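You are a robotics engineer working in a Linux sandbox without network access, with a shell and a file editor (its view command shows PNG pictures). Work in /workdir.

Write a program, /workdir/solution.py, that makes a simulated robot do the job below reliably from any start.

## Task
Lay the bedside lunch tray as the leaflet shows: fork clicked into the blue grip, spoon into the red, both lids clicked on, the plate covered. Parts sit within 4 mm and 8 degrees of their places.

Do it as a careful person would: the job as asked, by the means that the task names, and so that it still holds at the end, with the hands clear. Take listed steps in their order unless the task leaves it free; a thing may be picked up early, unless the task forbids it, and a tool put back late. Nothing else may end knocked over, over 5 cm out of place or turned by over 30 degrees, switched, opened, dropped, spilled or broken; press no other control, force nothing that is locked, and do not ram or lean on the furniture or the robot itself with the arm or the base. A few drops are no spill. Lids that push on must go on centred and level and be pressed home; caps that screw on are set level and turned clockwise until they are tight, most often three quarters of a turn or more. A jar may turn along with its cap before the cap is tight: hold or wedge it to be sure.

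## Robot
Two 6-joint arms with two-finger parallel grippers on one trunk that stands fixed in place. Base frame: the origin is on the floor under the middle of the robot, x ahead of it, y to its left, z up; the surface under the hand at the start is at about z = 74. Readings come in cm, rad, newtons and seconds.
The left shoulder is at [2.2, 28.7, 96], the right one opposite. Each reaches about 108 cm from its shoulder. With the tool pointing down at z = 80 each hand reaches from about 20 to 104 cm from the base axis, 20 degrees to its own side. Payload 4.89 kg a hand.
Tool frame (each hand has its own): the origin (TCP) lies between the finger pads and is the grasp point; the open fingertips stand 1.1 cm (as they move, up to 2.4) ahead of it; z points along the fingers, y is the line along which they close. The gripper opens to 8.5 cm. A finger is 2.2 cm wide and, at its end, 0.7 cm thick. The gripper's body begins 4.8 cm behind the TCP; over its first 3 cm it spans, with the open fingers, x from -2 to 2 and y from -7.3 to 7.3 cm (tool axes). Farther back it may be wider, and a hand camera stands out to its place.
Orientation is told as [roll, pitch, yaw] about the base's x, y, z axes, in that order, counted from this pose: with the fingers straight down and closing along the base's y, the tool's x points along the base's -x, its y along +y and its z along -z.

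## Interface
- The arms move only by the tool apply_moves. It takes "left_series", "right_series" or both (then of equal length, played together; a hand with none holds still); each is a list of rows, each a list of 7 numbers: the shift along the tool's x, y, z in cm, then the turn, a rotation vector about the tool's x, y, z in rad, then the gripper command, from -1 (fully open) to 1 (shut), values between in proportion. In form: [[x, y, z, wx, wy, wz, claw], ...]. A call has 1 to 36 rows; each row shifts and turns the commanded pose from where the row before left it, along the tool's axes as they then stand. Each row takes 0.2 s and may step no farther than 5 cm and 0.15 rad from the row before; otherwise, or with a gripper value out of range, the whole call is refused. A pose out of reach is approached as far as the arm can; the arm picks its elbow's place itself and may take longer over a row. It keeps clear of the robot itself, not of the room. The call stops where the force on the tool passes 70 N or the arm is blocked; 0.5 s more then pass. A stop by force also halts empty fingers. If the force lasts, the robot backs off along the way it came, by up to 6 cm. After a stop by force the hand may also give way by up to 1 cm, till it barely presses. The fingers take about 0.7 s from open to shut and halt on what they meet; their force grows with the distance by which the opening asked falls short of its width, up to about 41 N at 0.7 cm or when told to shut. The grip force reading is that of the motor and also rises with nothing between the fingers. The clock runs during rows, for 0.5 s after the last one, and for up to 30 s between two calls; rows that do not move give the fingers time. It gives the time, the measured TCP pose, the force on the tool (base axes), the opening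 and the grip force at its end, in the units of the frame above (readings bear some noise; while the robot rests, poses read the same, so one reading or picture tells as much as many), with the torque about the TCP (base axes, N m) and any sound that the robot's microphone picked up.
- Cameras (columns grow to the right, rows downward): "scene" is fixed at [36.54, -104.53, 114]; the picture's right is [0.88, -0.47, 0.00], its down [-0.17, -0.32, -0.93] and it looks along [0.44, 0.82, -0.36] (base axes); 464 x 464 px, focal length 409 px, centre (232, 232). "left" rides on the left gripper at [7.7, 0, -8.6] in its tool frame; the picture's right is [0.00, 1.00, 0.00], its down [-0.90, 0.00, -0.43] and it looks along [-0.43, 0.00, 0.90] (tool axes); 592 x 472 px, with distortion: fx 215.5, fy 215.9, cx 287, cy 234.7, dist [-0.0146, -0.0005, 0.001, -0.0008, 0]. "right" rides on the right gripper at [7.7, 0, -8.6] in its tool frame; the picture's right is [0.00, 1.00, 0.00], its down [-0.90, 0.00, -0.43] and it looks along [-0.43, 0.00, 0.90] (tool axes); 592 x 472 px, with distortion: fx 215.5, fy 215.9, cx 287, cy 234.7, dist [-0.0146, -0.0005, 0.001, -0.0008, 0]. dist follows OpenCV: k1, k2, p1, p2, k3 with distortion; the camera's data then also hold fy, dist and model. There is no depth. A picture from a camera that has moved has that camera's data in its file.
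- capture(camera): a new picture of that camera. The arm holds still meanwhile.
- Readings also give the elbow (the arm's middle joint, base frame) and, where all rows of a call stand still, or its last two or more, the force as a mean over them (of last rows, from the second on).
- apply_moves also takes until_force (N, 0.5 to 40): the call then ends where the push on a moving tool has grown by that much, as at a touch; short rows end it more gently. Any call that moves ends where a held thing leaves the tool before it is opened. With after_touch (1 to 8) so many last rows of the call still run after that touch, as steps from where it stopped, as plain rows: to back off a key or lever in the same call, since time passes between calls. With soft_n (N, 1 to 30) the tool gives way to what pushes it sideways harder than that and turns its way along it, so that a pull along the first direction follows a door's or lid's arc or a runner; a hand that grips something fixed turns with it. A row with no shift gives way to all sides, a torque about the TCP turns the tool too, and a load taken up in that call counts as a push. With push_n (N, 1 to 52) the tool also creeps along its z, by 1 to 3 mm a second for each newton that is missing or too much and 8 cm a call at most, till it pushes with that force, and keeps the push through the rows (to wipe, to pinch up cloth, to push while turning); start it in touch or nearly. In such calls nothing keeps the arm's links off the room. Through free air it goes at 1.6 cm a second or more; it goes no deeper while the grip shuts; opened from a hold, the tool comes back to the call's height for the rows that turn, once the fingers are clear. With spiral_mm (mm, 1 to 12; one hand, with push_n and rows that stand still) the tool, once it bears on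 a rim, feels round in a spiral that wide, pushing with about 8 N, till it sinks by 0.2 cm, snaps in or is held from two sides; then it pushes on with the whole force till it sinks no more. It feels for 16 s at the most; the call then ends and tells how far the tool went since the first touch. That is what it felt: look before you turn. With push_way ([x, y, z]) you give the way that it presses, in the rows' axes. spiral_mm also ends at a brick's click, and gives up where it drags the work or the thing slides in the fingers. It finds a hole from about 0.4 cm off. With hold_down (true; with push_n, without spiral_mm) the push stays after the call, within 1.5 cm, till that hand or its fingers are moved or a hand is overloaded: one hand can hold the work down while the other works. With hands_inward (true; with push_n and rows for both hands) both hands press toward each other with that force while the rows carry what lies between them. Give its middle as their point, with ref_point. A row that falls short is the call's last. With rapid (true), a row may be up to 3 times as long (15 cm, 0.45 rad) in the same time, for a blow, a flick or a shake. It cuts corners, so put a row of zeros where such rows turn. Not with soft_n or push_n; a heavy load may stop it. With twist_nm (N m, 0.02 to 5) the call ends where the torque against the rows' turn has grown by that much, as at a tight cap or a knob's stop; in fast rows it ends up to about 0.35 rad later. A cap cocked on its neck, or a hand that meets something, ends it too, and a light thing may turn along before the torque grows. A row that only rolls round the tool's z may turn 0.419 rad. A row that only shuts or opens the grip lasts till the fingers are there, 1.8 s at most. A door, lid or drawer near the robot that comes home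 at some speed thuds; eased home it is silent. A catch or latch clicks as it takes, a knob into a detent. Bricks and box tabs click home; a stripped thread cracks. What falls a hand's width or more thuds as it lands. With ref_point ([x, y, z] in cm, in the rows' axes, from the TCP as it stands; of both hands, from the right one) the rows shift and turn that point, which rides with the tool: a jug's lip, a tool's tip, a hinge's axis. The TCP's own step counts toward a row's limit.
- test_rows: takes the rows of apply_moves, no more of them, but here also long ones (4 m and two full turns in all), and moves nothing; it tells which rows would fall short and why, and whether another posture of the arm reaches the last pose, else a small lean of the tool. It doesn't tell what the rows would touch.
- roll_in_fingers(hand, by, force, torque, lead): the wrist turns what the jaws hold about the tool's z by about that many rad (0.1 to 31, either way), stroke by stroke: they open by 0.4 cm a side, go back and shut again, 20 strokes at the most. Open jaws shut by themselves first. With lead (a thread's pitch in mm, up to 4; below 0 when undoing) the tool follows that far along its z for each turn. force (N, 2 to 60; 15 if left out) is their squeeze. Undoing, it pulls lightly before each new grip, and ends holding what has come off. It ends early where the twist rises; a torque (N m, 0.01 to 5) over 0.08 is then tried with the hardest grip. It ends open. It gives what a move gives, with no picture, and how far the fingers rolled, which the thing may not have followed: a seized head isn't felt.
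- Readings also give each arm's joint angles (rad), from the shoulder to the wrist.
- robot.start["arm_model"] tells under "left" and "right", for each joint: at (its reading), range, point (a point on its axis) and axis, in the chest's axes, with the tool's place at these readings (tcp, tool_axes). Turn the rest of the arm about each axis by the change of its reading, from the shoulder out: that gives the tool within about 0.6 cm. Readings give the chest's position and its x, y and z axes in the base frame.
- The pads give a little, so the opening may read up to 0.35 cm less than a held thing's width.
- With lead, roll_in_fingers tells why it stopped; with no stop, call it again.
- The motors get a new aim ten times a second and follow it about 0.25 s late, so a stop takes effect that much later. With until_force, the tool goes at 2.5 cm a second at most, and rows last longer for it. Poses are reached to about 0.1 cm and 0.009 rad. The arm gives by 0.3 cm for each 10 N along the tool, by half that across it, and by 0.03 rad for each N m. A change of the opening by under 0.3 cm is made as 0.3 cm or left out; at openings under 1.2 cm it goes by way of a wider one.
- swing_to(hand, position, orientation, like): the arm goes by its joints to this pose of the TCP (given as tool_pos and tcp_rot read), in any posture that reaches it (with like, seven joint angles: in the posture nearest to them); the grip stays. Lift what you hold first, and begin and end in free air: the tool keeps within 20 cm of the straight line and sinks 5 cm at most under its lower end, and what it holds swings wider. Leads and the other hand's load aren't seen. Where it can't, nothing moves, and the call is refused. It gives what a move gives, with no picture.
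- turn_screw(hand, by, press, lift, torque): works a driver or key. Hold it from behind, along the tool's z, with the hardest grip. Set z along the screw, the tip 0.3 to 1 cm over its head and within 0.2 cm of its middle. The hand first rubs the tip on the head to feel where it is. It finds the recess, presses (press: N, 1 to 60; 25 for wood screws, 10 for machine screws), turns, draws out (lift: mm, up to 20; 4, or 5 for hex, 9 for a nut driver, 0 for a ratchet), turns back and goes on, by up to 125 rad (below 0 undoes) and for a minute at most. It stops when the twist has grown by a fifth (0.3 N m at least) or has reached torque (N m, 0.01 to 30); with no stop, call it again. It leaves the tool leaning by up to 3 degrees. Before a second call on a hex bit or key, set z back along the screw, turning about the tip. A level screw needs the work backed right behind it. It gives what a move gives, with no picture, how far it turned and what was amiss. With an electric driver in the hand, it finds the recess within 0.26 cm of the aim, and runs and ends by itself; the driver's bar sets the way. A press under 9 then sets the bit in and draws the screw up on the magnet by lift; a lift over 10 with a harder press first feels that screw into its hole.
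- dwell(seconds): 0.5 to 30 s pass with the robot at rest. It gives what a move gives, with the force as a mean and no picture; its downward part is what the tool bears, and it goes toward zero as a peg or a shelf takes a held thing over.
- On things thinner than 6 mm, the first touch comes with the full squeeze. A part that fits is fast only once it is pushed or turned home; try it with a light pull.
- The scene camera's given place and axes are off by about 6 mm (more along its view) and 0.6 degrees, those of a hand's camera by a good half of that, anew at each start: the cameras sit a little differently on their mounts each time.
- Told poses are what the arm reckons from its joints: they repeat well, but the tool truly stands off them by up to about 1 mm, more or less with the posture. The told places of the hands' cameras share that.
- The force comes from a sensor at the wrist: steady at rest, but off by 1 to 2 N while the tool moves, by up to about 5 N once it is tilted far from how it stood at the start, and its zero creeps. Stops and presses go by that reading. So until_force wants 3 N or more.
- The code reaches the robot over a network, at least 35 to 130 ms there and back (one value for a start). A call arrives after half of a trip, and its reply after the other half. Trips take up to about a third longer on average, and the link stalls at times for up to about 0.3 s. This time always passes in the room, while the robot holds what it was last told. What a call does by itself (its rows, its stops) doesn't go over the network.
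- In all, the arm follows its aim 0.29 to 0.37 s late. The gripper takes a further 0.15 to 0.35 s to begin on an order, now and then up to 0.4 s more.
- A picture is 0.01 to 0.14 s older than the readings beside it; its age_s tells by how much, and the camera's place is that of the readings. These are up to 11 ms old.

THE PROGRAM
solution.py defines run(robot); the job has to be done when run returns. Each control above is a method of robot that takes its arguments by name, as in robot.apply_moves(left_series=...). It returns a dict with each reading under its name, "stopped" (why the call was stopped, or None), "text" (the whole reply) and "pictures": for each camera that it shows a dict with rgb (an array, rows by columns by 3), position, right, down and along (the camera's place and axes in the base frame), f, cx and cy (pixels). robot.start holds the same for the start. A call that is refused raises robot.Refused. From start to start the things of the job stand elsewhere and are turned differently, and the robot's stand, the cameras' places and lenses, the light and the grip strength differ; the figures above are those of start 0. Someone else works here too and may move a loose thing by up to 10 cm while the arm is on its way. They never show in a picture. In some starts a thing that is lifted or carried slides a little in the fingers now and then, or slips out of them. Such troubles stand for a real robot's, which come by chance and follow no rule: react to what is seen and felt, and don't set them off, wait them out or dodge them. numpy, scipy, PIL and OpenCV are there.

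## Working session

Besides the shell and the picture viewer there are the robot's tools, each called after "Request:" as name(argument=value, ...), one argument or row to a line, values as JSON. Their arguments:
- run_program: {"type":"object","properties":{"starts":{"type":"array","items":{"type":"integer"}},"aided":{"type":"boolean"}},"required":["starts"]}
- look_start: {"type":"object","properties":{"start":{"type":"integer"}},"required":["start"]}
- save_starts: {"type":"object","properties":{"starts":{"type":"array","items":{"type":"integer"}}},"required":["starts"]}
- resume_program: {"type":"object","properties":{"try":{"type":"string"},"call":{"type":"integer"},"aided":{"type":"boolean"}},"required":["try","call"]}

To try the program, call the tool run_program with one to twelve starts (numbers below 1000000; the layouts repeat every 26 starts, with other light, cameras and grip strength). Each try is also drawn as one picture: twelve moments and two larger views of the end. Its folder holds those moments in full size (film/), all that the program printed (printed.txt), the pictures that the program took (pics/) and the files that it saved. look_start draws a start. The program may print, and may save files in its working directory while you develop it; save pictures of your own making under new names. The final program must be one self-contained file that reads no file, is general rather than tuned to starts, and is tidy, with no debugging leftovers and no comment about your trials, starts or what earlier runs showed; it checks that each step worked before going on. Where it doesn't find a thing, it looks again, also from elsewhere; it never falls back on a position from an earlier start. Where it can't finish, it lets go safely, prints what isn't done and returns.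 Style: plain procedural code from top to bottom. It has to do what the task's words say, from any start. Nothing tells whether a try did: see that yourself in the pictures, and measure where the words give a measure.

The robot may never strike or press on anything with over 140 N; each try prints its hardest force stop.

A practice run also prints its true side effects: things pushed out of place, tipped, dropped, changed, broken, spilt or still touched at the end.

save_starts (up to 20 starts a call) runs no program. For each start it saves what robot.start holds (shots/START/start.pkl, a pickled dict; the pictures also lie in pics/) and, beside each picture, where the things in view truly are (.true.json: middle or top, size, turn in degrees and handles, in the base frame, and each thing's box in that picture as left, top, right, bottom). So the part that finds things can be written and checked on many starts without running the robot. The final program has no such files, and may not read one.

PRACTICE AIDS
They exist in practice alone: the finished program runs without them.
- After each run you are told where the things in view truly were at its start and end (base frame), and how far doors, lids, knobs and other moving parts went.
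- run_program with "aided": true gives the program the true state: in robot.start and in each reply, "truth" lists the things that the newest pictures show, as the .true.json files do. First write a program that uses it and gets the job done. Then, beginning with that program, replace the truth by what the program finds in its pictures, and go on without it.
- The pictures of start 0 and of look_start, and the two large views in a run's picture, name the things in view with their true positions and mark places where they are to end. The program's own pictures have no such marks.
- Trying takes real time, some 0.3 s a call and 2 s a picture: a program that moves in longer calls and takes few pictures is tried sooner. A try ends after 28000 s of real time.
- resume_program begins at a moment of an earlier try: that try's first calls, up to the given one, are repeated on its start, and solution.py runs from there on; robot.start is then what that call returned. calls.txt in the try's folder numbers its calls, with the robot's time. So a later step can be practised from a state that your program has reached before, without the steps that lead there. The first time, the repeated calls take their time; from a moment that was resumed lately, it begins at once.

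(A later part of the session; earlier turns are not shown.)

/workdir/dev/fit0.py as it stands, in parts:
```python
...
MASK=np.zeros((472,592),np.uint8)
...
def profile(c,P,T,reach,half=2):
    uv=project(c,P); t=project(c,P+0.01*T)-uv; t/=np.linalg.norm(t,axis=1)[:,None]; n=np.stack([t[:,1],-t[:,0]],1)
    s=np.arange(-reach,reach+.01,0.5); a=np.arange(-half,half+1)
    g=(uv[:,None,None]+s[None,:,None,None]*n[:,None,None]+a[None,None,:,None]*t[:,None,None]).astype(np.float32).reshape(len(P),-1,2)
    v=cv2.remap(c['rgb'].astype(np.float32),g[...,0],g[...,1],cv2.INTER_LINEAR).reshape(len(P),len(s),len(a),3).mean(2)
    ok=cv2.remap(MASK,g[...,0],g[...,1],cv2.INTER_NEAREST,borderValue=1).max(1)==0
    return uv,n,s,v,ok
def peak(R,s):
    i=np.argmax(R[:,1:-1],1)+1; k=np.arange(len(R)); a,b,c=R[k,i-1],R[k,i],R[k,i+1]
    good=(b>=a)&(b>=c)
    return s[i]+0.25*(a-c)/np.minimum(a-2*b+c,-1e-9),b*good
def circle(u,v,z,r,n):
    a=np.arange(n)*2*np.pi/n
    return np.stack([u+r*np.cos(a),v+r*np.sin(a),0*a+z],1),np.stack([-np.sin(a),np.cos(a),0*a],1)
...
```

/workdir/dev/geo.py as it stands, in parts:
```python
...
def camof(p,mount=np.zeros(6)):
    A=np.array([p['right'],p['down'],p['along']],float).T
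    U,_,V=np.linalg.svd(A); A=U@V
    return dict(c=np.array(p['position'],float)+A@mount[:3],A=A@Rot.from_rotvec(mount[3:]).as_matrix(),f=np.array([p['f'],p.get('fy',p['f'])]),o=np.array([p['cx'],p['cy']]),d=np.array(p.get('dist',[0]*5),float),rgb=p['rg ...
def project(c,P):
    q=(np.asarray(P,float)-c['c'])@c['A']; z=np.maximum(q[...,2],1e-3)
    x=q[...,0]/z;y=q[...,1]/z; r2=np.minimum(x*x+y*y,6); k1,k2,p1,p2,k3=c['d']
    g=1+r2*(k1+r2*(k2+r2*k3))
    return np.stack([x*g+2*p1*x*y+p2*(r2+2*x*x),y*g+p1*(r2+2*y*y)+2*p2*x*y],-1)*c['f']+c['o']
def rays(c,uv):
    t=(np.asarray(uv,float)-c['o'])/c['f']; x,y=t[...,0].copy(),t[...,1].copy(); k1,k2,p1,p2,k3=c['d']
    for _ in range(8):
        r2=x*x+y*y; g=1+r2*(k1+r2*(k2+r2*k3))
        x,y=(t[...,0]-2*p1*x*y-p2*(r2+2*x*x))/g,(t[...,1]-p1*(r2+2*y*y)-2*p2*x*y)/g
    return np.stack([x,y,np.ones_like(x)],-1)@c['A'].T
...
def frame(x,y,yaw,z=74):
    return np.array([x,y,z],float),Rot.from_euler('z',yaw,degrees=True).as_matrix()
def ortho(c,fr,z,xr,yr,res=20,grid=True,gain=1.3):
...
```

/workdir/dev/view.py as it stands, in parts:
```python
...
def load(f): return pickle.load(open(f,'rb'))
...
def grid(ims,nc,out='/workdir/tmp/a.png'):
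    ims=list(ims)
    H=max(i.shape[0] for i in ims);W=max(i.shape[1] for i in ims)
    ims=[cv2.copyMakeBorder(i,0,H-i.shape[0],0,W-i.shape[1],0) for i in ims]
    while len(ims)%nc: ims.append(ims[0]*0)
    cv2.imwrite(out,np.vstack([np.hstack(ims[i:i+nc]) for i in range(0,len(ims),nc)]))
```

View /workdir/tmp/a.png

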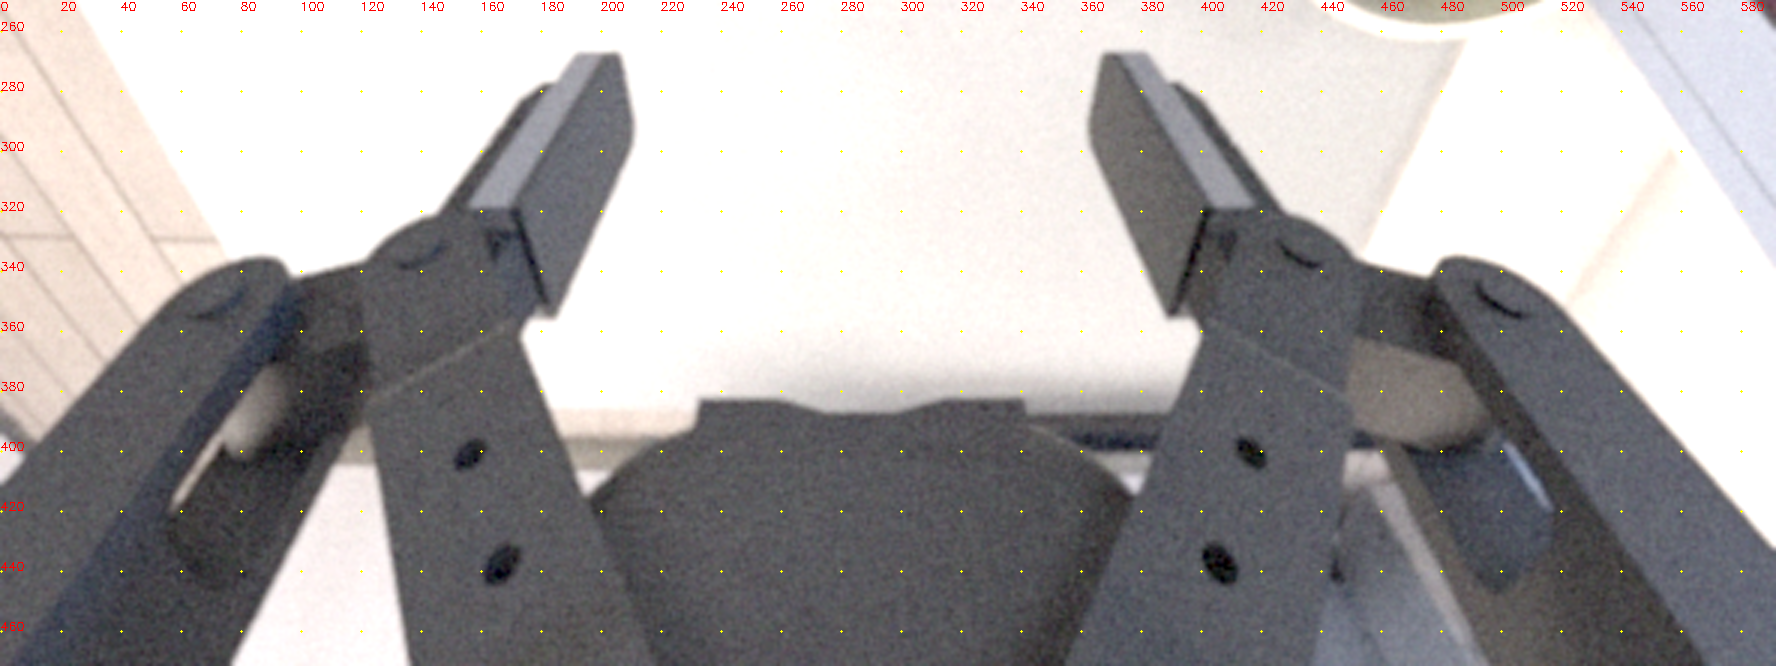

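```bash
cd /workdir; cat > dev/fitfing.py <<'E'
import sys; sys.path.insert(0,'/workdir/dev')
from fit0 import *
import fit0
fit0.MASK[3:-3,3:-3]=0
from scipy.sparse import lil_matrix
a=np.arcsin(0.4303)
NOM=dict(position=np.array([7.685,0,-8.566]),right=[0,1,0],down=[-np.cos(a),0,-np.sin(a)],along=[-np.sin(a),0,np.cos(a)])
def toolcam(p,m): return camof({**p,**NOM},m)
pics=[load(f'shots/{s}/start.pkl')['pictures'][h] for s in range(26) for h in('left','right')]
c=toolcam(pics[0],np.zeros(6))
def back(u,v,ax,val):
    r=rays(c,np.array([u,v],float)); return c['c']+r*(val-c['c'][ax])/r[ax]
# left finger in picture (y<0); bright side on the normal's plus side
L=[((195,267.5,0,1.1),(204,267.5,0,1.1)),((207,272,1,-4.25),(210.5,288,1,-4.25)),((208.5,303,0,-1.1),(187,351,0,-1.1)),
   ((149,316,0,0.7),(170,285,0,0.7)),((8,401,0,1.1),(48,355,0,1.1)),((176,367,0,1.9),(190,400,0,1.9)),((237,383,0,3.0),(258,383,0,3.0))]
E0=np.array([[back(*e) for e in l] for l in L])
def normals(E):
    out=[]
    for p,q in E:
        n=np.cross(p-c['c'],q-c['c']); out.append(n/np.linalg.norm(n))
    return np.array(out)
N0=normals(E0)
def pts(e):
    E=E0+e.reshape(-1,2,1)*N0[:,None]
    P=[];T=[]
    for p,q in E:
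        for s in(1,-1):
            m=np.array([1,s,1]); P.append(np.linspace(p*m,q*m,5)); T.append(np.tile(s*(q-p)*m/np.linalg.norm(q-p),(5,1)))
    return np.concatenate(P),np.concatenate(T),E
if __name__=='__main__':
    n=len(pics); x=np.zeros(14+6*n)
    for reach in(14,9,5,3,3):
        P,T,E=pts(x[:14]); obs=[]
        for i,p in enumerate(pics):
            uv,nn,s,v,ok=profile(toolcam(p,x[14+6*i:20+6*i]),P,T,reach+3)
            R=gaussian_filter1d(v.mean(2),2,axis=1,order=1,mode='nearest')
            d,w=peak(R[:,5:-5],s[5:-5]); w=np.clip((w-1.5)/3,0,1)*ok
            if reach>9: w[50:]=0
            obs.append((uv+d[:,None]*nn,nn,w))
        def res(x):
            P=pts(x[:14])[0]
            return np.concatenate([np.r_[((project(toolcam(p,x[14+6*i:20+6*i]),P)-q)*nn).sum(1)*w,x[14+6*i:20+6*i]/[.5,.5,.5,.008,.008,.008]] for i,(p,(q,nn,w)) in enumerate(zip(pics,obs))])
        Sp=lil_matrix((76*n,len(x)),dtype=int); Sp[:,:14]=1
        for i in range(n): Sp[76*i:76*i+76,14+6*i:20+6*i]=1
        x=least_squares(res,x,loss='soft_l1' ,f_scale=max(0.5,reach/6),x_scale='jac',jac_sparsity=Sp,max_nfev=40).x
        r=res(x).reshape(n,76)[:,:70]; M=x[14:].reshape(-1,6)
        print(reach,np.round([np.median(np.abs(a[a!=0])) if (a!=0).any() else 0 for a in np.split(r,7,1)],2),np.round(x[:14],2),np.round(M.mean(0),3),np.round(M.std(0),4))
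    print(np.round(pts(x[:14])[2],2).reshape(-1,6).tolist()); print(np.round(M[24:26],4))
    pickle.dump(x,open('tmp/fing.pkl','wb'))
E
time python3 dev/fitfing.py
```

```text
14 [0.56 0.29 0.53 0.49 0.72 0.   0.  ] [ 0.12  0.12 -0.12 -0.11 -0.17 -0.18  0.15  0.28  0.17  0.28  0.    0.
  0.    0.  ] [-0.008  0.036  0.149  0.006  0.002 -0.   ] [0.209  0.3168 0.4287 0.0317 0.0057 0.009 ]
9 [0.34 0.2  0.26 0.22 0.41 0.42 0.3 ] [-0.06 -0.06 -0.18 -0.17 -0.12 -0.12  0.08  0.17  0.13  0.18 -0.21 -0.19
 -0.22 -0.22] [-0.009 -0.159  0.218  0.005  0.002  0.   ] [0.1822 0.2855 0.4126 0.0281 0.0048 0.0054]
5 [0.23 0.16 0.22 0.23 0.42 0.42 0.25] [-0.   -0.   -0.15 -0.13 -0.12 -0.11  0.08  0.18  0.15  0.19 -0.16 -0.15
 -0.16 -0.16] [-0.004 -0.122  0.145  0.005  0.001  0.   ] [0.1781 0.2694 0.4075 0.026  0.0054 0.0045]
3 [0.18 0.16 0.18 0.18 0.29 0.28 0.17] [ 0.12  0.12 -0.07 -0.05 -0.12 -0.11  0.09  0.18  0.13  0.17 -0.03 -0.02
  0.01  0.01] [ 0.002 -0.049 -0.036  0.004  0.001  0.   ] [0.1786 0.2673 0.4077 0.0254 0.0064 0.0046]
3 [0.15 0.17 0.17 0.18 0.31 0.28 0.17] [ 0.18  0.19 -0.02 -0.01 -0.12 -0.12  0.1   0.19  0.13  0.17  0.03  0.04
  0.09  0.09] [ 0.001 -0.002 -0.116  0.003  0.001  0.   ] [0.1793 0.265  0.4056 0.025  0.007  0.0046]
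[[0.95, -4.96, 1.05, 0.95, -4.47, 1.04], [0.98, -4.23, 0.91, -0.13, -4.24, 0.96], [-1.16, -4.36, 0.83, -1.15, -4.35, -2.16], [0.64, -5.75, -1.87, 0.58, -5.79, 0.18], [1.0, -7.59, -5.34, 0.97, -7.79, -3.95], [1.9, -3.06, -4.85, 1.9, -2.36, -5.67], [2.96, -1.04, -5.95, 2.95, -0.6, -5.95]]
[[-3.805e-01  1.626e-01  5.393e-01  1.700e-03 -3.500e-03 -3.000e-04]
 [ 3.500e-03  1.348e-01  7.450e-02 -6.500e-03  1.200e-03  1.500e-03]]
real	0m13.950s
user	0m13.961s
sys	0m0.132s
```

```bash
cd /workdir; python3 - <<'E'
import sys; sys.path.insert(0,'dev')
from fitfing import *
x=load('tmp/fing.pkl'); M=x[14:].reshape(-1,6)
good=(np.abs(M[:,3:])<0.014).all(1)&(np.abs(M[:,:3])<0.9).all(1)
print(good.sum(),np.round(M[~good],3)); print('mean',M[good].mean(0).round(4),'std',M[good].std(0).round(4))
# re-express so that the mean mount is zero
m=M[good].mean(0); c1=toolcam(pics[0],m); c0=toolcam(pics[0],np.zeros(6))
E=pts(x[:14])[2]
E2=((E-c1['c'])@c1['A'])@c0['A'].T+c0['c']
print(np.round(E2,2).reshape(-1,6).tolist())
pickle.dump(E2,open('tmp/fingE.pkl','wb'))
from view import grid
x=load('tmp/cal12.pkl'); fs=sorted(glob.glob('runs/007_start12/snap*.pkl'))
ims=[]
for i in (0,2,14,9):
    h=i//8;c=camof(load(fs[i])[0],x[6*h:6*h+6])
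    ims+=[ortho(c,frame(61.3,-6.6,-92.06),1.58,(17,22),(0,5),70),ortho(c,frame(61.3,-6.6,-92.06),1.58,(-22,-17),(0,5),70)]
grid(ims,4)
E
```

```text
40 [[ 1.500e-02 -2.400e-02 -3.500e-01 -1.800e-02  3.000e-03  2.000e-03]
 [-1.600e-02  2.400e-02 -3.280e-01 -1.400e-02  3.000e-03  1.000e-03]
 [ 1.340e-01 -2.100e-02 -2.560e-01 -1.400e-02 -2.000e-03 -7.000e-03]
 [ 6.000e-03  1.131e+00 -1.060e+00  1.220e-01  1.000e-03  5.000e-03]
 [-3.050e-01  1.730e-01 -9.910e-01 -0.000e+00  2.100e-02 -8.000e-03]
 [ 2.210e-01 -2.100e-02 -2.940e-01 -3.000e-02 -0.000e+00 -1.000e-02]
 [ 3.570e-01  8.970e-01 -5.850e-01  9.100e-02 -2.900e-02  4.000e-03]
 [ 2.560e-01 -3.910e-01 -4.870e-01  1.500e-02  3.000e-03  4.000e-03]
 [-1.140e-01 -1.770e-01 -6.100e-01 -2.200e-02  2.000e-03  4.000e-03]
 [-2.680e-01  8.300e-02 -2.860e-01 -2.300e-02 -3.000e-03 -3.000e-03]
 [-1.100e-01  2.450e-01 -1.800e-02 -1.700e-02  2.000e-03 -4.000e-03]
 [-1.650e-01  4.650e-01 -1.560e-01  6.400e-02 -2.000e-03 -5.000e-03]]
mean [ 0.0007 -0.0624 -0.0157  0.0006  0.0017  0.0009] std [0.1728 0.1511 0.3776 0.0079 0.0054 0.0043]
[[0.88, -4.98, 1.02, 0.88, -4.49, 1.02], [0.91, -4.25, 0.89, -0.2, -4.26, 0.93], [-1.23, -4.38, 0.81, -1.22, -4.37, -2.19], [0.57, -5.76, -1.9, 0.51, -5.8, 0.15], [0.94, -7.6, -5.37, 0.91, -7.8, -3.98], [1.83, -3.07, -4.87, 1.83, -2.37, -5.69], [2.89, -1.04, -5.97, 2.89, -0.61, -5.97]]
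```

View /workdir/tmp/a.png

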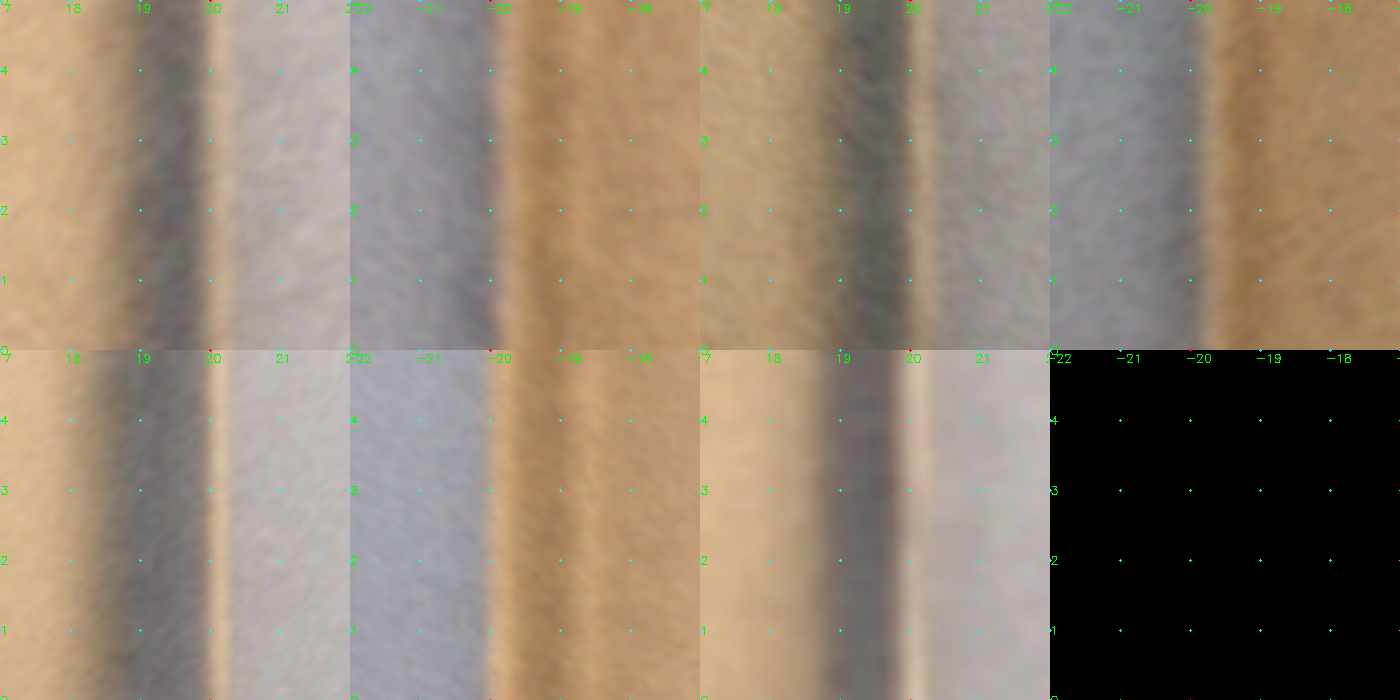

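```bash
cd /workdir; cat > dev/meas.py <<'E'
import sys; sys.path.insert(0,'/workdir/dev')
from fit0 import *
from view import grid
X=load('/workdir/tmp/cal12.pkl')
MT={'right':X[:6],'left':X[6:12]}
fs=sorted(glob.glob('/workdir/runs/006_start12/snap*.pkl'))
def C(i): return camof(load(fs[i-1])[0],MT['right' if i<=18 else 'left'])
def fitcircle(c,x,y,z,r):
    q=np.array([x,y,r])
    for reach in(7,4,2):
        P,T=circle(q[0],q[1],z,q[2],72); uv,n,s,v,ok=profile(c,P,T,reach+3,1)
        R=np.linalg.norm(gaussian_filter1d(v,2,axis=1,order=1,mode='nearest'),axis=2)
        d,w=peak(R[:,5:-5],s[5:-5]); w=np.clip(w/3,0,1)*ok
        f=lambda q:((project(c,circle(q[0],q[1],z,q[2],72)[0])-uv-d[:,None]*n)*n).sum(1)*w
        q=least_squares(f,q,loss='cauchy',f_scale=0.5).x
    return np.round(q,2),np.round(np.median(np.abs(f(q))),2)
if __name__=='__main__':
    for nm,i,x,y,z,r in(('spout',11,64.3,-36,75.2,2.8),('holder',12,74.8,-34.9,79,2.9),('beaker',13,54.8,-33.5,83.2,2.45),('bowl',14,89.1,-30.8,78.7,4.2),('cup',15,88.2,-42.3,77,2),('pot',16,83.3,-5.1,78.4,2.6),('grip',19,61.4,41.3,84,1.4),('grip',20,59.9,50.7,84,1.4),('plate',21,56,28,77.2,8.3),('cover',22,78.9,25.4,75.5,8.8)):
        q,e=fitcircle(C(i),x,y,z,r); print(nm,np.round(q-[x,y,r],2),e)
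E
python3 dev/meas.py
```

```text
spout [-0.07 -0.13 -0.07] 0.24
holder [ 0.03 -0.11 -0.03] 0.19
beaker [-0.01 -0.13 -0.33] 0.12
bowl [ 0.02 -0.09 -0.36] 0.09
cup [-0.21 -0.01 -0.16] 0.33
pot [ 0.03 -0.1  -0.01] 0.12
grip [ 0.11 -0.05 -0.01] 0.07
grip [ 0.14 -0.1  -0.01] 0.06
plate [ 0.09 -0.05 -0.06] 0.08
cover [ 0.01 -0.21 -0.37] 0.19
```

```bash
cd /workdir; python3 - <<'E'
import sys; sys.path.insert(0,'dev')
from meas import *
def side(i,x,y,w,h,res=45):
    c=C(i); d=np.array([x,y,0])-c['c']; d[2]=0; d/=np.linalg.norm(d)
    R=np.array([np.cross(d,[0,0,1]),[0,0,1],-d]).T
    print(i,'elev',np.degrees(np.arctan2(c['c'][2]-76,np.hypot(x-c['c'][0],y-c['c'][1]))).round())
    return ortho(c,(np.array([x,y,74.]),R),0,(-w,w),(-1.5,h),res,gain=1.5)
a=[side(17,83.33,-5.2,5,7),side(18,89.1,-30.9,5,7),side(10,75.3,-50.7,5,7),side(4,64.25,-36.1,5,7)]
b=[side(25,56.1,27.95,10,7),side(26,78.9,25.25,10,7)]
c=[side(4,74.8,-35,7,7,32),side(18,88.1,-42.35,5,7),side(23,83.85,8.7,5,7),side(10,60.5,-49.1,7,7,32)]
def row(l):
    H=max(i.shape[0] for i in l); r=np.hstack([cv2.copyMakeBorder(i,0,H-i.shape[0],0,0,0) for i in l]); return cv2.copyMakeBorder(r,0,0,0,max(0,1810-r.shape[1]),0)[:,:1810]
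cv2.imwrite('tmp/a.png',np.vstack([row(a),row(b),row(c)]))
E
```

```text
17 elev 25.0
18 elev 27.0
10 elev 15.0
4 elev 17.0
25 elev 20.0
26 elev 25.0
4 elev 14.0
18 elev 18.0
23 elev 29.0
10 elev 34.0
```

View /workdir/tmp/a.png

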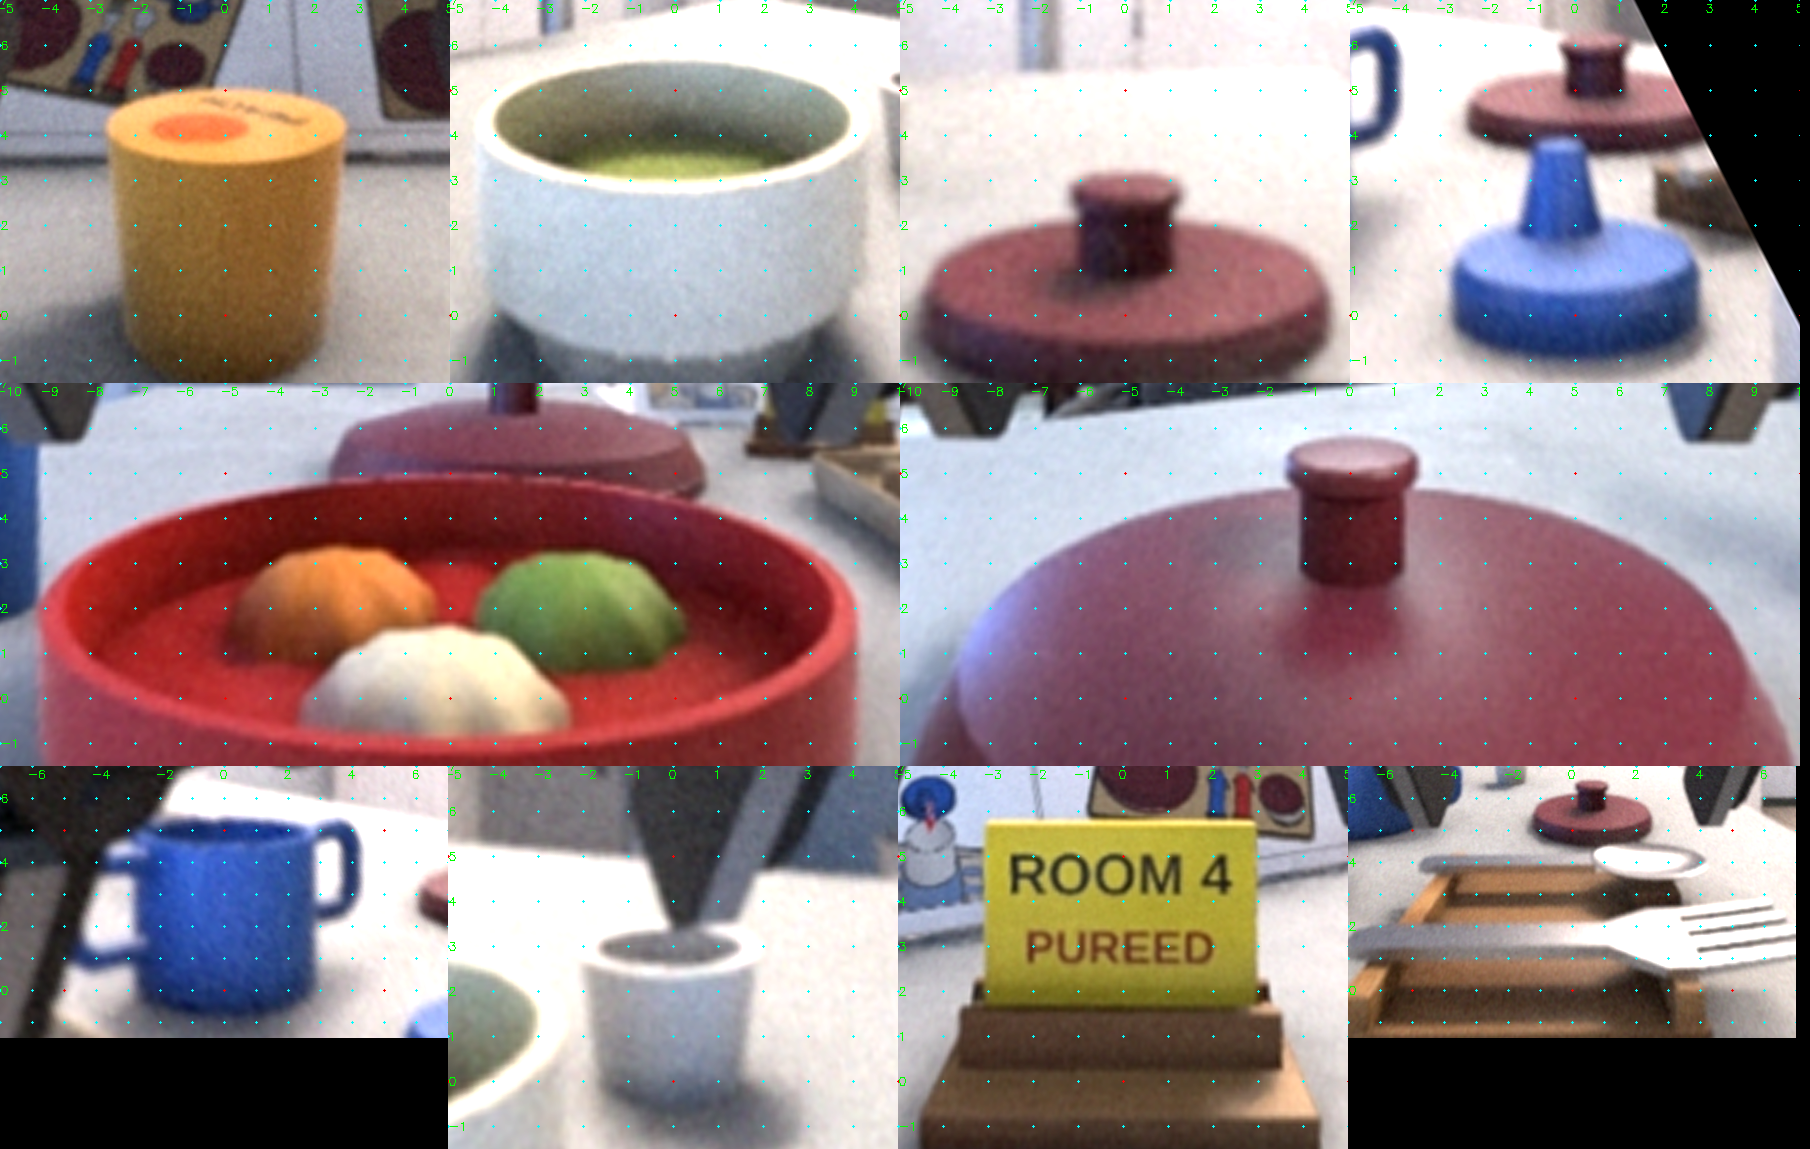

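```bash
cd /workdir; python3 - <<'E'
import sys; sys.path.insert(0,'dev')
from meas import *
fr=frame(*X[12:15])
def vert(c,v,xr,res=70):
    R=fr[1]@np.array([[1,0,0],[0,0,1],[0,-1,0.]]).T
    return ortho(c,(fr[0]+fr[1]@[0,v,0],R),0,xr,(-1,4),res,gain=1.4)
f7=sorted(glob.glob('runs/007_start12/snap*.pkl'))
c=camof(load(f7[11])[0],MT['left'])
grid([ortho(C(3),fr,1.2,(-1.5,10),(-7,-2),70),ortho(C(3),fr,1.2,(-1.5,10),(-14,-9),70),
 ortho(C(5),fr,1.2,(-1.5,10),(-7,-2),70),ortho(C(5),fr,1.2,(-1.5,10),(-14.5,-9.5),70),
 vert(C(6),-3.6,(-1.5,10)),vert(C(6),-11.4,(-1.5,10)),
 ortho(C(7),fr,1.6,(-20,-9.5),(7.5,12.5),70),ortho(C(8),fr,1.6,(-20,-9.5),(7.5,12.5),70)],2)
E
```

```text
(no output)
```

View /workdir/tmp/a.png

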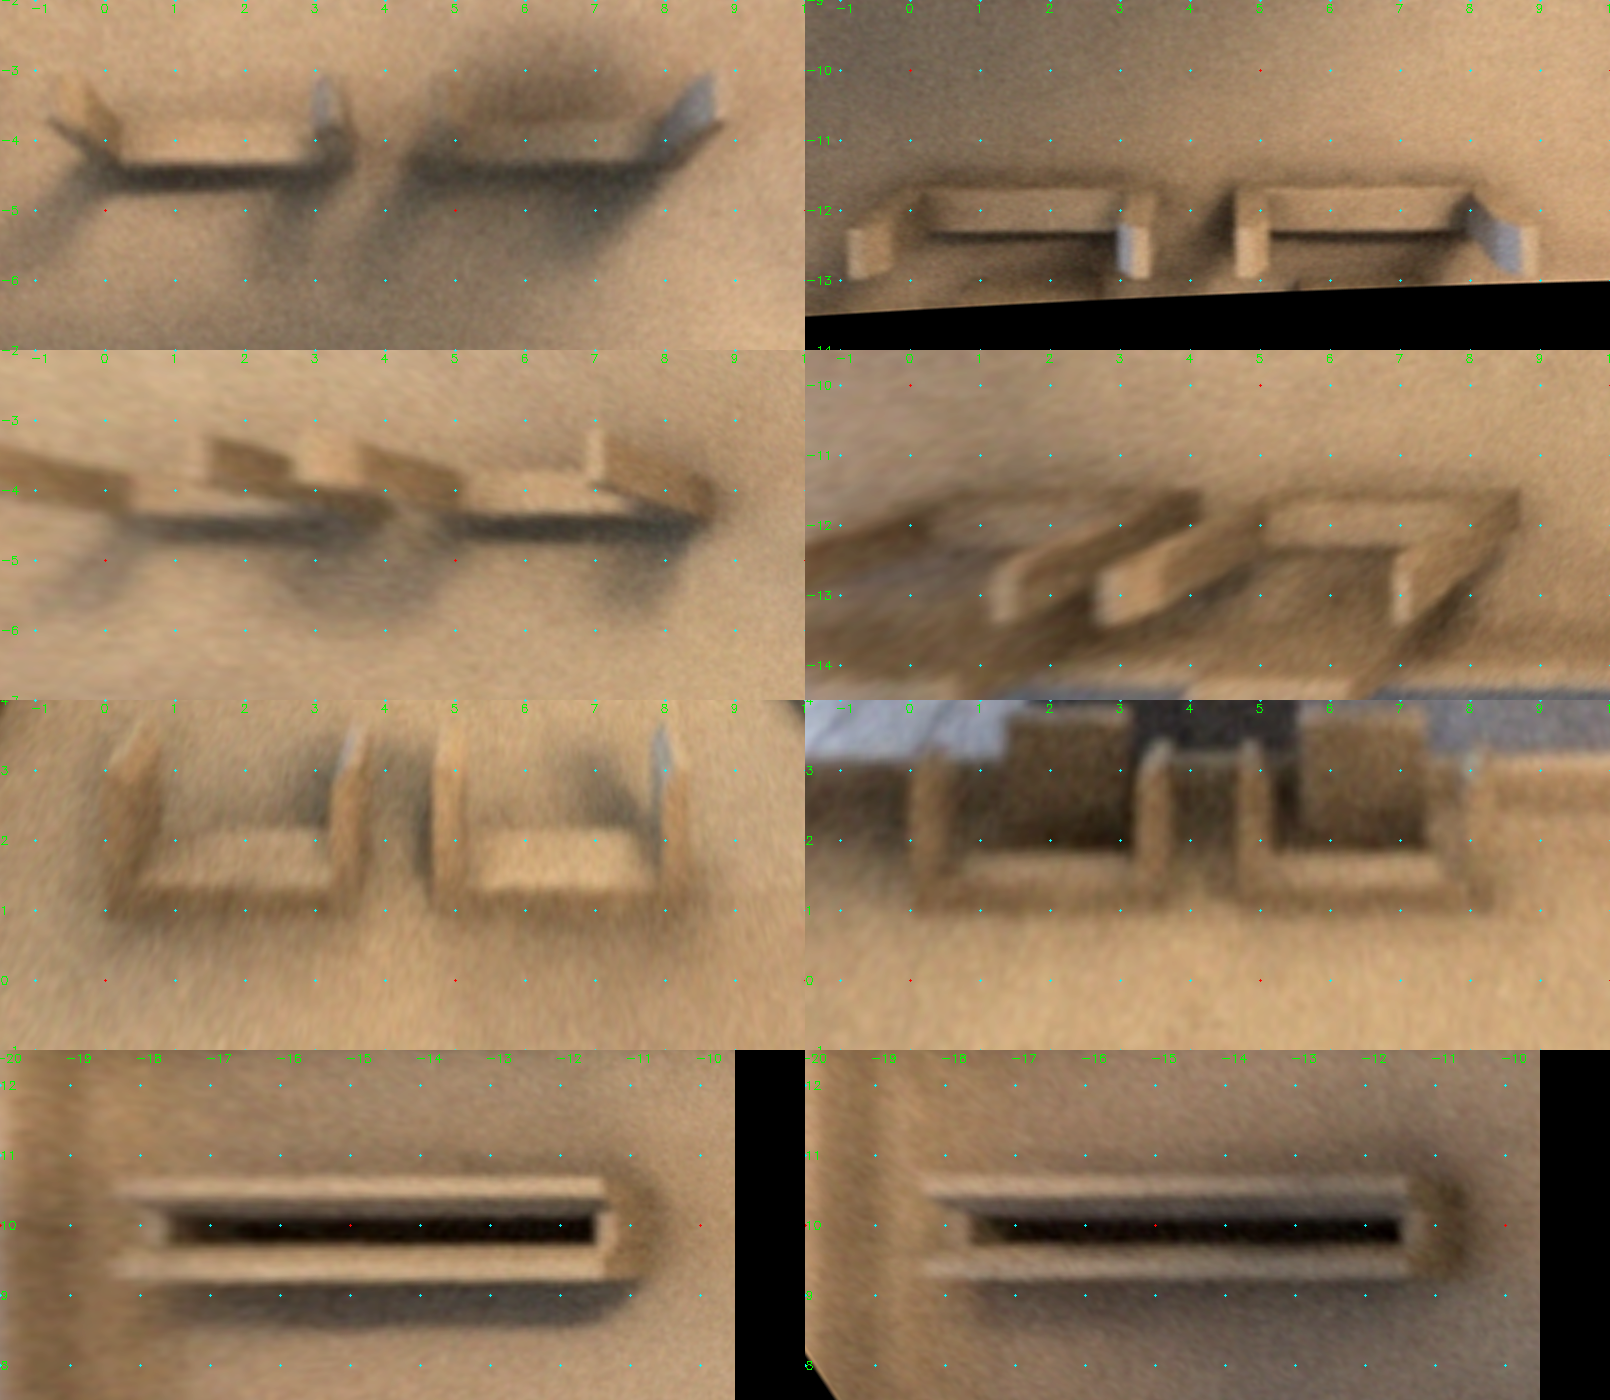

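```bash
cd /workdir; cat > dev/base1.py <<'E'
import numpy as np, cv2, pickle, time
from scipy.spatial.transform import Rotation as Rot
R0=np.diag([-1.,1.,-1.]); D=np.pi/180
def rot(a): return Rot.from_euler('xyz',a).as_matrix()@R0
S={}
def init(robot):
    S.update(robot=robot,last=robot.start,n=0,cmd={},claw={})
    for h in('left','right'):
        S['cmd'][h]=meas(h); w=robot.start[h+'_grip_width']; S['claw'][h]=1 if robot.start[h+'_grip_force']>10 else max(-1,1-w/4.25)
def meas(h):
    r=S['last']; return np.r_[r[h+'_tool_pos'],r[h+'_tcp_rot']]
def P(x,y,z,pitch=0,yaw=0): return np.array([x,y,z,0,pitch*D,yaw*D])
def things():
    return {t['name']+str(i if 'grip' in t['name'] else ''):t for i,t in enumerate(S['last'].get('truth',[]))}
def show(*names):
    for t in S['truth']:
        if any(n in t['name'] for n in names): print('   TRUTH',{k:v for k,v in t.items() if k not in('box','size')})
def call(h,rows,**kw):
    S['last']=r=S['robot'].apply_moves(**{h+'_series':[[float(v) for v in x] for x in rows]},**kw)
    extra=[l for l in r['text'].split('\n') if not l.startswith(('t:','left_','right_','chest','left j','right j'))]
    if r.get('truth'): S['truth']=r['truth']
    return r,extra
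def go(h,q,step=4.0,turn=0.14,hold=1,quiet=False,**kw):
    q=np.array(q,float); a=S['cmd'][h]
    n=int(max(1,np.ceil(np.linalg.norm(q[:3]-a[:3])/step),np.ceil(np.linalg.norm(q[3:]-a[3:])/turn)))
    Q=np.linspace(a,q,n+1); rows=[]
    for u,v in zip(Q,Q[1:]):
        R=rot(u[3:]); rows.append([*(R.T@(v[:3]-u[:3])),*Rot.from_matrix(R.T@rot(v[3:])).as_rotvec(),S['claw'][h]])
    if not kw: rows+=[[0]*6+[S['claw'][h]]]*hold
    for i in range(0,len(rows),36):
        r,extra=call(h,rows[i:i+36],**kw)
        if r['stopped']:break
    m=meas(h); m[5]+=2*np.pi*np.round((q[5]-m[5])/2/np.pi)
    S['cmd'][h]=m if r['stopped'] or np.linalg.norm(m[:3]-q[:3])>0.5 else q
    if not quiet or r['stopped']: print(h,r['t'],'go',q[:3].round(2),'err',(m-q)[:3].round(2),(m-q)[3:].round(3),'F',r[h+'_wrist_force'],'T',r[h+'_torque'],'w',r[h+'_grip_width'],r[h+'_grip_force'],r['stopped'],extra)
    return r
def by(h,dx=0,dy=0,dz=0,**kw): return go(h,S['cmd'][h]+[dx,dy,dz,0,0,0],**kw)
def grip(h,w):
    S['claw'][h]=float(np.clip(1-w/4.25,-1,1)); r,extra=call(h,[[0]*6+[S['claw'][h]]]*2)
    print(h,r['t'],'grip',w,'->',r[h+'_grip_width'],r[h+'_grip_force'],'F',r[h+'_wrist_force'],'dev',(meas(h)-S['cmd'][h]).round(2),r['stopped'],extra)
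def still(h,n=2,**kw):
    r,extra=call(h,[[0]*6+[S['claw'][h]]]*n,**kw)
    print(h,r['t'],'still',meas(h).round(3),'F',r[h+'_wrist_force'],'T',r[h+'_torque'],'w',r[h+'_grip_width'],r['stopped'],extra); return r
def snap(c,name=None):
    r=S['robot'].capture(camera=c); p=r['pictures'][c]; S['n']+=1; S['truth']=r.get('truth',[])
    pickle.dump((p,{k:v for k,v in r.items() if k!='pictures'},{k:v for k,v in S['last'].items() if k!='pictures'}),open(f"snap_{S['n']:03d}_{name or c}.pkl",'wb'))
    return p
TR=(61.316,-6.848,-92.066)
def tray(u,v):
    a=TR[2]*D; return np.array([TR[0]+u*np.cos(a)-v*np.sin(a),TR[1]+u*np.sin(a)+v*np.cos(a)])
TY=TR[2]+90
E
cat dev/base1.py > solution.py; cat >> solution.py <<'E'
def run(robot):
    init(robot)
    go('right',P(50,-55,105))
    h='left'
    go(h,P(60,20,100)); p=snap(h); print(p['position'],rot(meas(h)[3:]).T@(p['position']-meas(h)[:3]))
    still(h,4); p=snap(h); print(p['position'],rot(meas(h)[3:]).T@(p['position']-meas(h)[:3]))
    for (x,y),u in(((59.95,50.6),6.55),((61.45,41.25),1.75)):
        grip(h,5.5)
        go(h,P(x-6,y,92,-45,0)); go(h,P(x-4,y,85,-45,0)); snap(h,'pre'); snap('scene')
        go(h,P(x-0.7,y,80.7,-45,0),step=1); grip(h,0); by(h,dz=10,step=2); snap(h,'held'); show('grip'); still(h)
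        # TCP relative to grip centre: 1.7 along axis, 0.7 behind
        t=tray(u,-8+0.15+1.7)
        go(h,P(*t,88,45,TY)); go(h,P(*t,80,45,TY),step=2); snap(h,'above'); show('grip')
        go(h,P(*t,76.8,45,TY),step=0.3,until_force=4); still(h); snap(h,'down'); show('grip')
        grip(h,3.9); by(h,dz=10,step=2); grip(h,8.5); snap(h,'after'); show('grip','tray')
        by(h,dz=8)
    go(h,P(55,45,100))
E
```

```text
(no output)
```

Request:
run_program(
  starts=[12],
  aided=true,
)

```text
start 12: the program ran to its end; ended at 67 s after 48 calls; force stops 0; side effects: none; picture: runs/008_start12/film.png
truly, at the start (base frame, cm): bedside tray middle [61.3, -6.6, 75.5], turned -92.0 degrees; lipped plate middle [56.0, 28.0, 75.6], turned -84.0 degrees; pea soup bowl middle [89.1, -30.8, 76.3], turned 91.0 degrees; two-handled holder middle [74.8, -34.9, 76.5], turned 92.0 degrees; peach dessert pot middle [83.3, -5.1, 76.2], turned 49.0 degrees; tablet cup middle [88.2, -42.3, 75.5], turned -13.0 degrees; plate cover middle [78.9, 25.4, 76.8], turned -96.0 degrees; feeding beaker middle [54.8, -33.5, 78.6], turned -116.0 degrees; diet card middle [83.8, 8.8, 77.3], turned -113.0 degrees; weighted grip middle [61.4, 41.3, 79.0], turned -47.0 degrees; weighted grip middle [59.9, 50.7, 79.0], turned -132.0 degrees; short fork middle [60.5, -49.0, 75.8], turned 0.0 degrees; short spoon middle [65.5, -48.7, 75.5], turned 0.0 degrees; soup bowl lid middle [75.3, -50.6, 75.5], turned -20.0 degrees; spout lid middle [64.3, -36.0, 75.7], turned 53.0 degrees; cutlery rest middle [63.0, -48.3, 74.7], turned -90.0 degrees
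truly, at the end (base frame, cm): bedside tray middle [61.3, -6.6, 75.5], turned -92.0 degrees; lipped plate middle [56.0, 28.0, 75.6], turned -84.0 degrees; pea soup bowl middle [89.1, -30.8, 76.3], turned 91.0 degrees; two-handled holder middle [74.8, -34.9, 76.5], turned 92.0 degrees; peach dessert pot middle [83.3, -5.1, 76.2], turned 49.0 degrees; tablet cup middle [88.2, -42.3, 75.5], turned -13.0 degrees; plate cover middle [78.9, 25.4, 76.8], turned -96.0 degrees; feeding beaker middle [54.8, -33.5, 78.6], turned -116.0 degrees; diet card middle [83.8, 8.8, 77.3], turned -113.0 degrees; weighted grip middle [53.7, -8.2, 76.6], turned -92.0 degrees; weighted grip middle [53.3, -13.0, 76.6], turned -92.0 degrees; short fork middle [60.5, -49.0, 75.8], turned 0.0 degrees; short spoon middle [65.5, -48.7, 75.5], turned 0.0 degrees; soup bowl lid middle [75.3, -50.6, 75.5], turned -20.0 degrees; spout lid middle [64.3, -36.0, 75.7], turned 53.0 degrees; cutlery rest middle [63.0, -48.3, 74.7], turned -90.0 degrees
 -92.0, 'tilt': 90, 'foot_top_z': [74.6, 78.6]}
left 47.8 still [ 6.057e+01  4.124e+01  9.053e+01  0.000e+00 -7.820e-01  9.000e-03] F [-1.0, -1.0, -2.6] T [0.16, -0.3, 0.1] w 2.75 None []
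left 51.2 go [55.11 -8.38 88.  ] err [ 0.02 -0.02 -0.02] [ 0.    -0.002  0.003] F [1.8, 1.7, -0.8] T [-0.17, 0.2, 0.23] w 2.75 27.9 None []
left 52.9 go [55.11 -8.38 80.  ] err [ 0.11 -0.05 -0.02] [ 0.    -0.004  0.003] F [1.3, 0.7, 0.2] T [-0.09, 0.06, 0.14] w 2.75 27.9 None []
   TRUTH {'name': 'weighted grip', 'centre': [53.7, -8.4, 79.2], 'yaw': -91.0, 'tilt': 90, 'foot_top_z': [77.2, 81.2]}
   TRUTH {'name': 'weighted grip', 'centre': [53.3, -12.9, 76.6], 'yaw': -92.0, 'tilt': 90, 'foot_top_z': [74.6, 78.6]}
left 55.4 go [55.11 -8.38 76.8 ] err [0.07 0.01 1.02] [ 0.    -0.001  0.001] F [2.5, 1.9, 0.2] T [-0.1, 0.17, 0.13] w 2.75 27.6 stopped in row 9 (left hand): the force on the tool changed by as much as was asked; the commanded pose now lies on the row's line, as far along as the tool got ["stopped in row 9 (left hand): the force on the tool changed by as much as was asked; the commanded pose now lies on the row's line, as far along as the tool got"]
left 56.5 still [ 5.518e+01 -8.370e+00  7.783e+01  0.000e+00  7.840e-01 -3.500e-02] F [2.4, 1.7, 0.1] T [-0.1, 0.2, 0.14] w 2.75 None []
   TRUTH {'name': 'weighted grip', 'centre': [53.7, -8.3, 77.1], 'yaw': -92.0, 'tilt': 90, 'foot_top_z': [75.0, 79.1]}
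   TRUTH {'name': 'weighted grip', 'centre': [53.3, -12.9, 76.6], 'yaw': -92.0, 'tilt': 90, 'foot_top_z': [74.6, 78.6]}
left 58.0 grip 3.9 -> 3.89 0.1 F [1.8, 3.5, 1.0] dev [-0.05 -0.04  0.01  0.    0.    0.  ] None []
left 59.9 go [55.18 -8.37 87.82] err [ 0.07 -0.03  0.09] [ 0.    -0.002  0.   ] F [1.7, 0.8, 0.0] T [-0.08, 0.25, 0.12] w 3.92 0.1 None []
left 61.8 grip 8.5 -> 8.51 0.1 F [1.7, 1.0, 0.4] dev [ 0.07 -0.03  0.09  0.   -0.    0.  ] None []
   TRUTH {'name': 'bedside tray', 'centre': [61.3, -6.6, 75.5], 'yaw': -92.0, 'tilt': 0, 'foot_top_z': [74.0, 76.9]}
   TRUTH {'name': 'weighted grip', 'centre': [53.7, -8.2, 76.6], 'yaw': -92.0, 'tilt': 90, 'foot_top_z': [74.6, 78.6]}
   TRUTH {'name': 'weighted grip', 'centre': [53.3, -13.0, 76.6], 'yaw': -92.0, 'tilt': 90, 'foot_top_z': [74.6, 78.6]}
left 63.1 go [55.18 -8.37 95.82] err [0.02 0.02 0.09] [ 0.    -0.002  0.   ] F [1.6, 1.5, 0.1] T [-0.16, 0.21, 0.2] w 8.51 0.1 None []
left 66.8 go [ 55.  45. 100.] err [-0.15 -0.03 -0.01] [0.    0.005 0.   ] F [-0.4, -0.8, -0.7] T [0.13, -0.05, 0.0] w 8.51 0.1 None []
```

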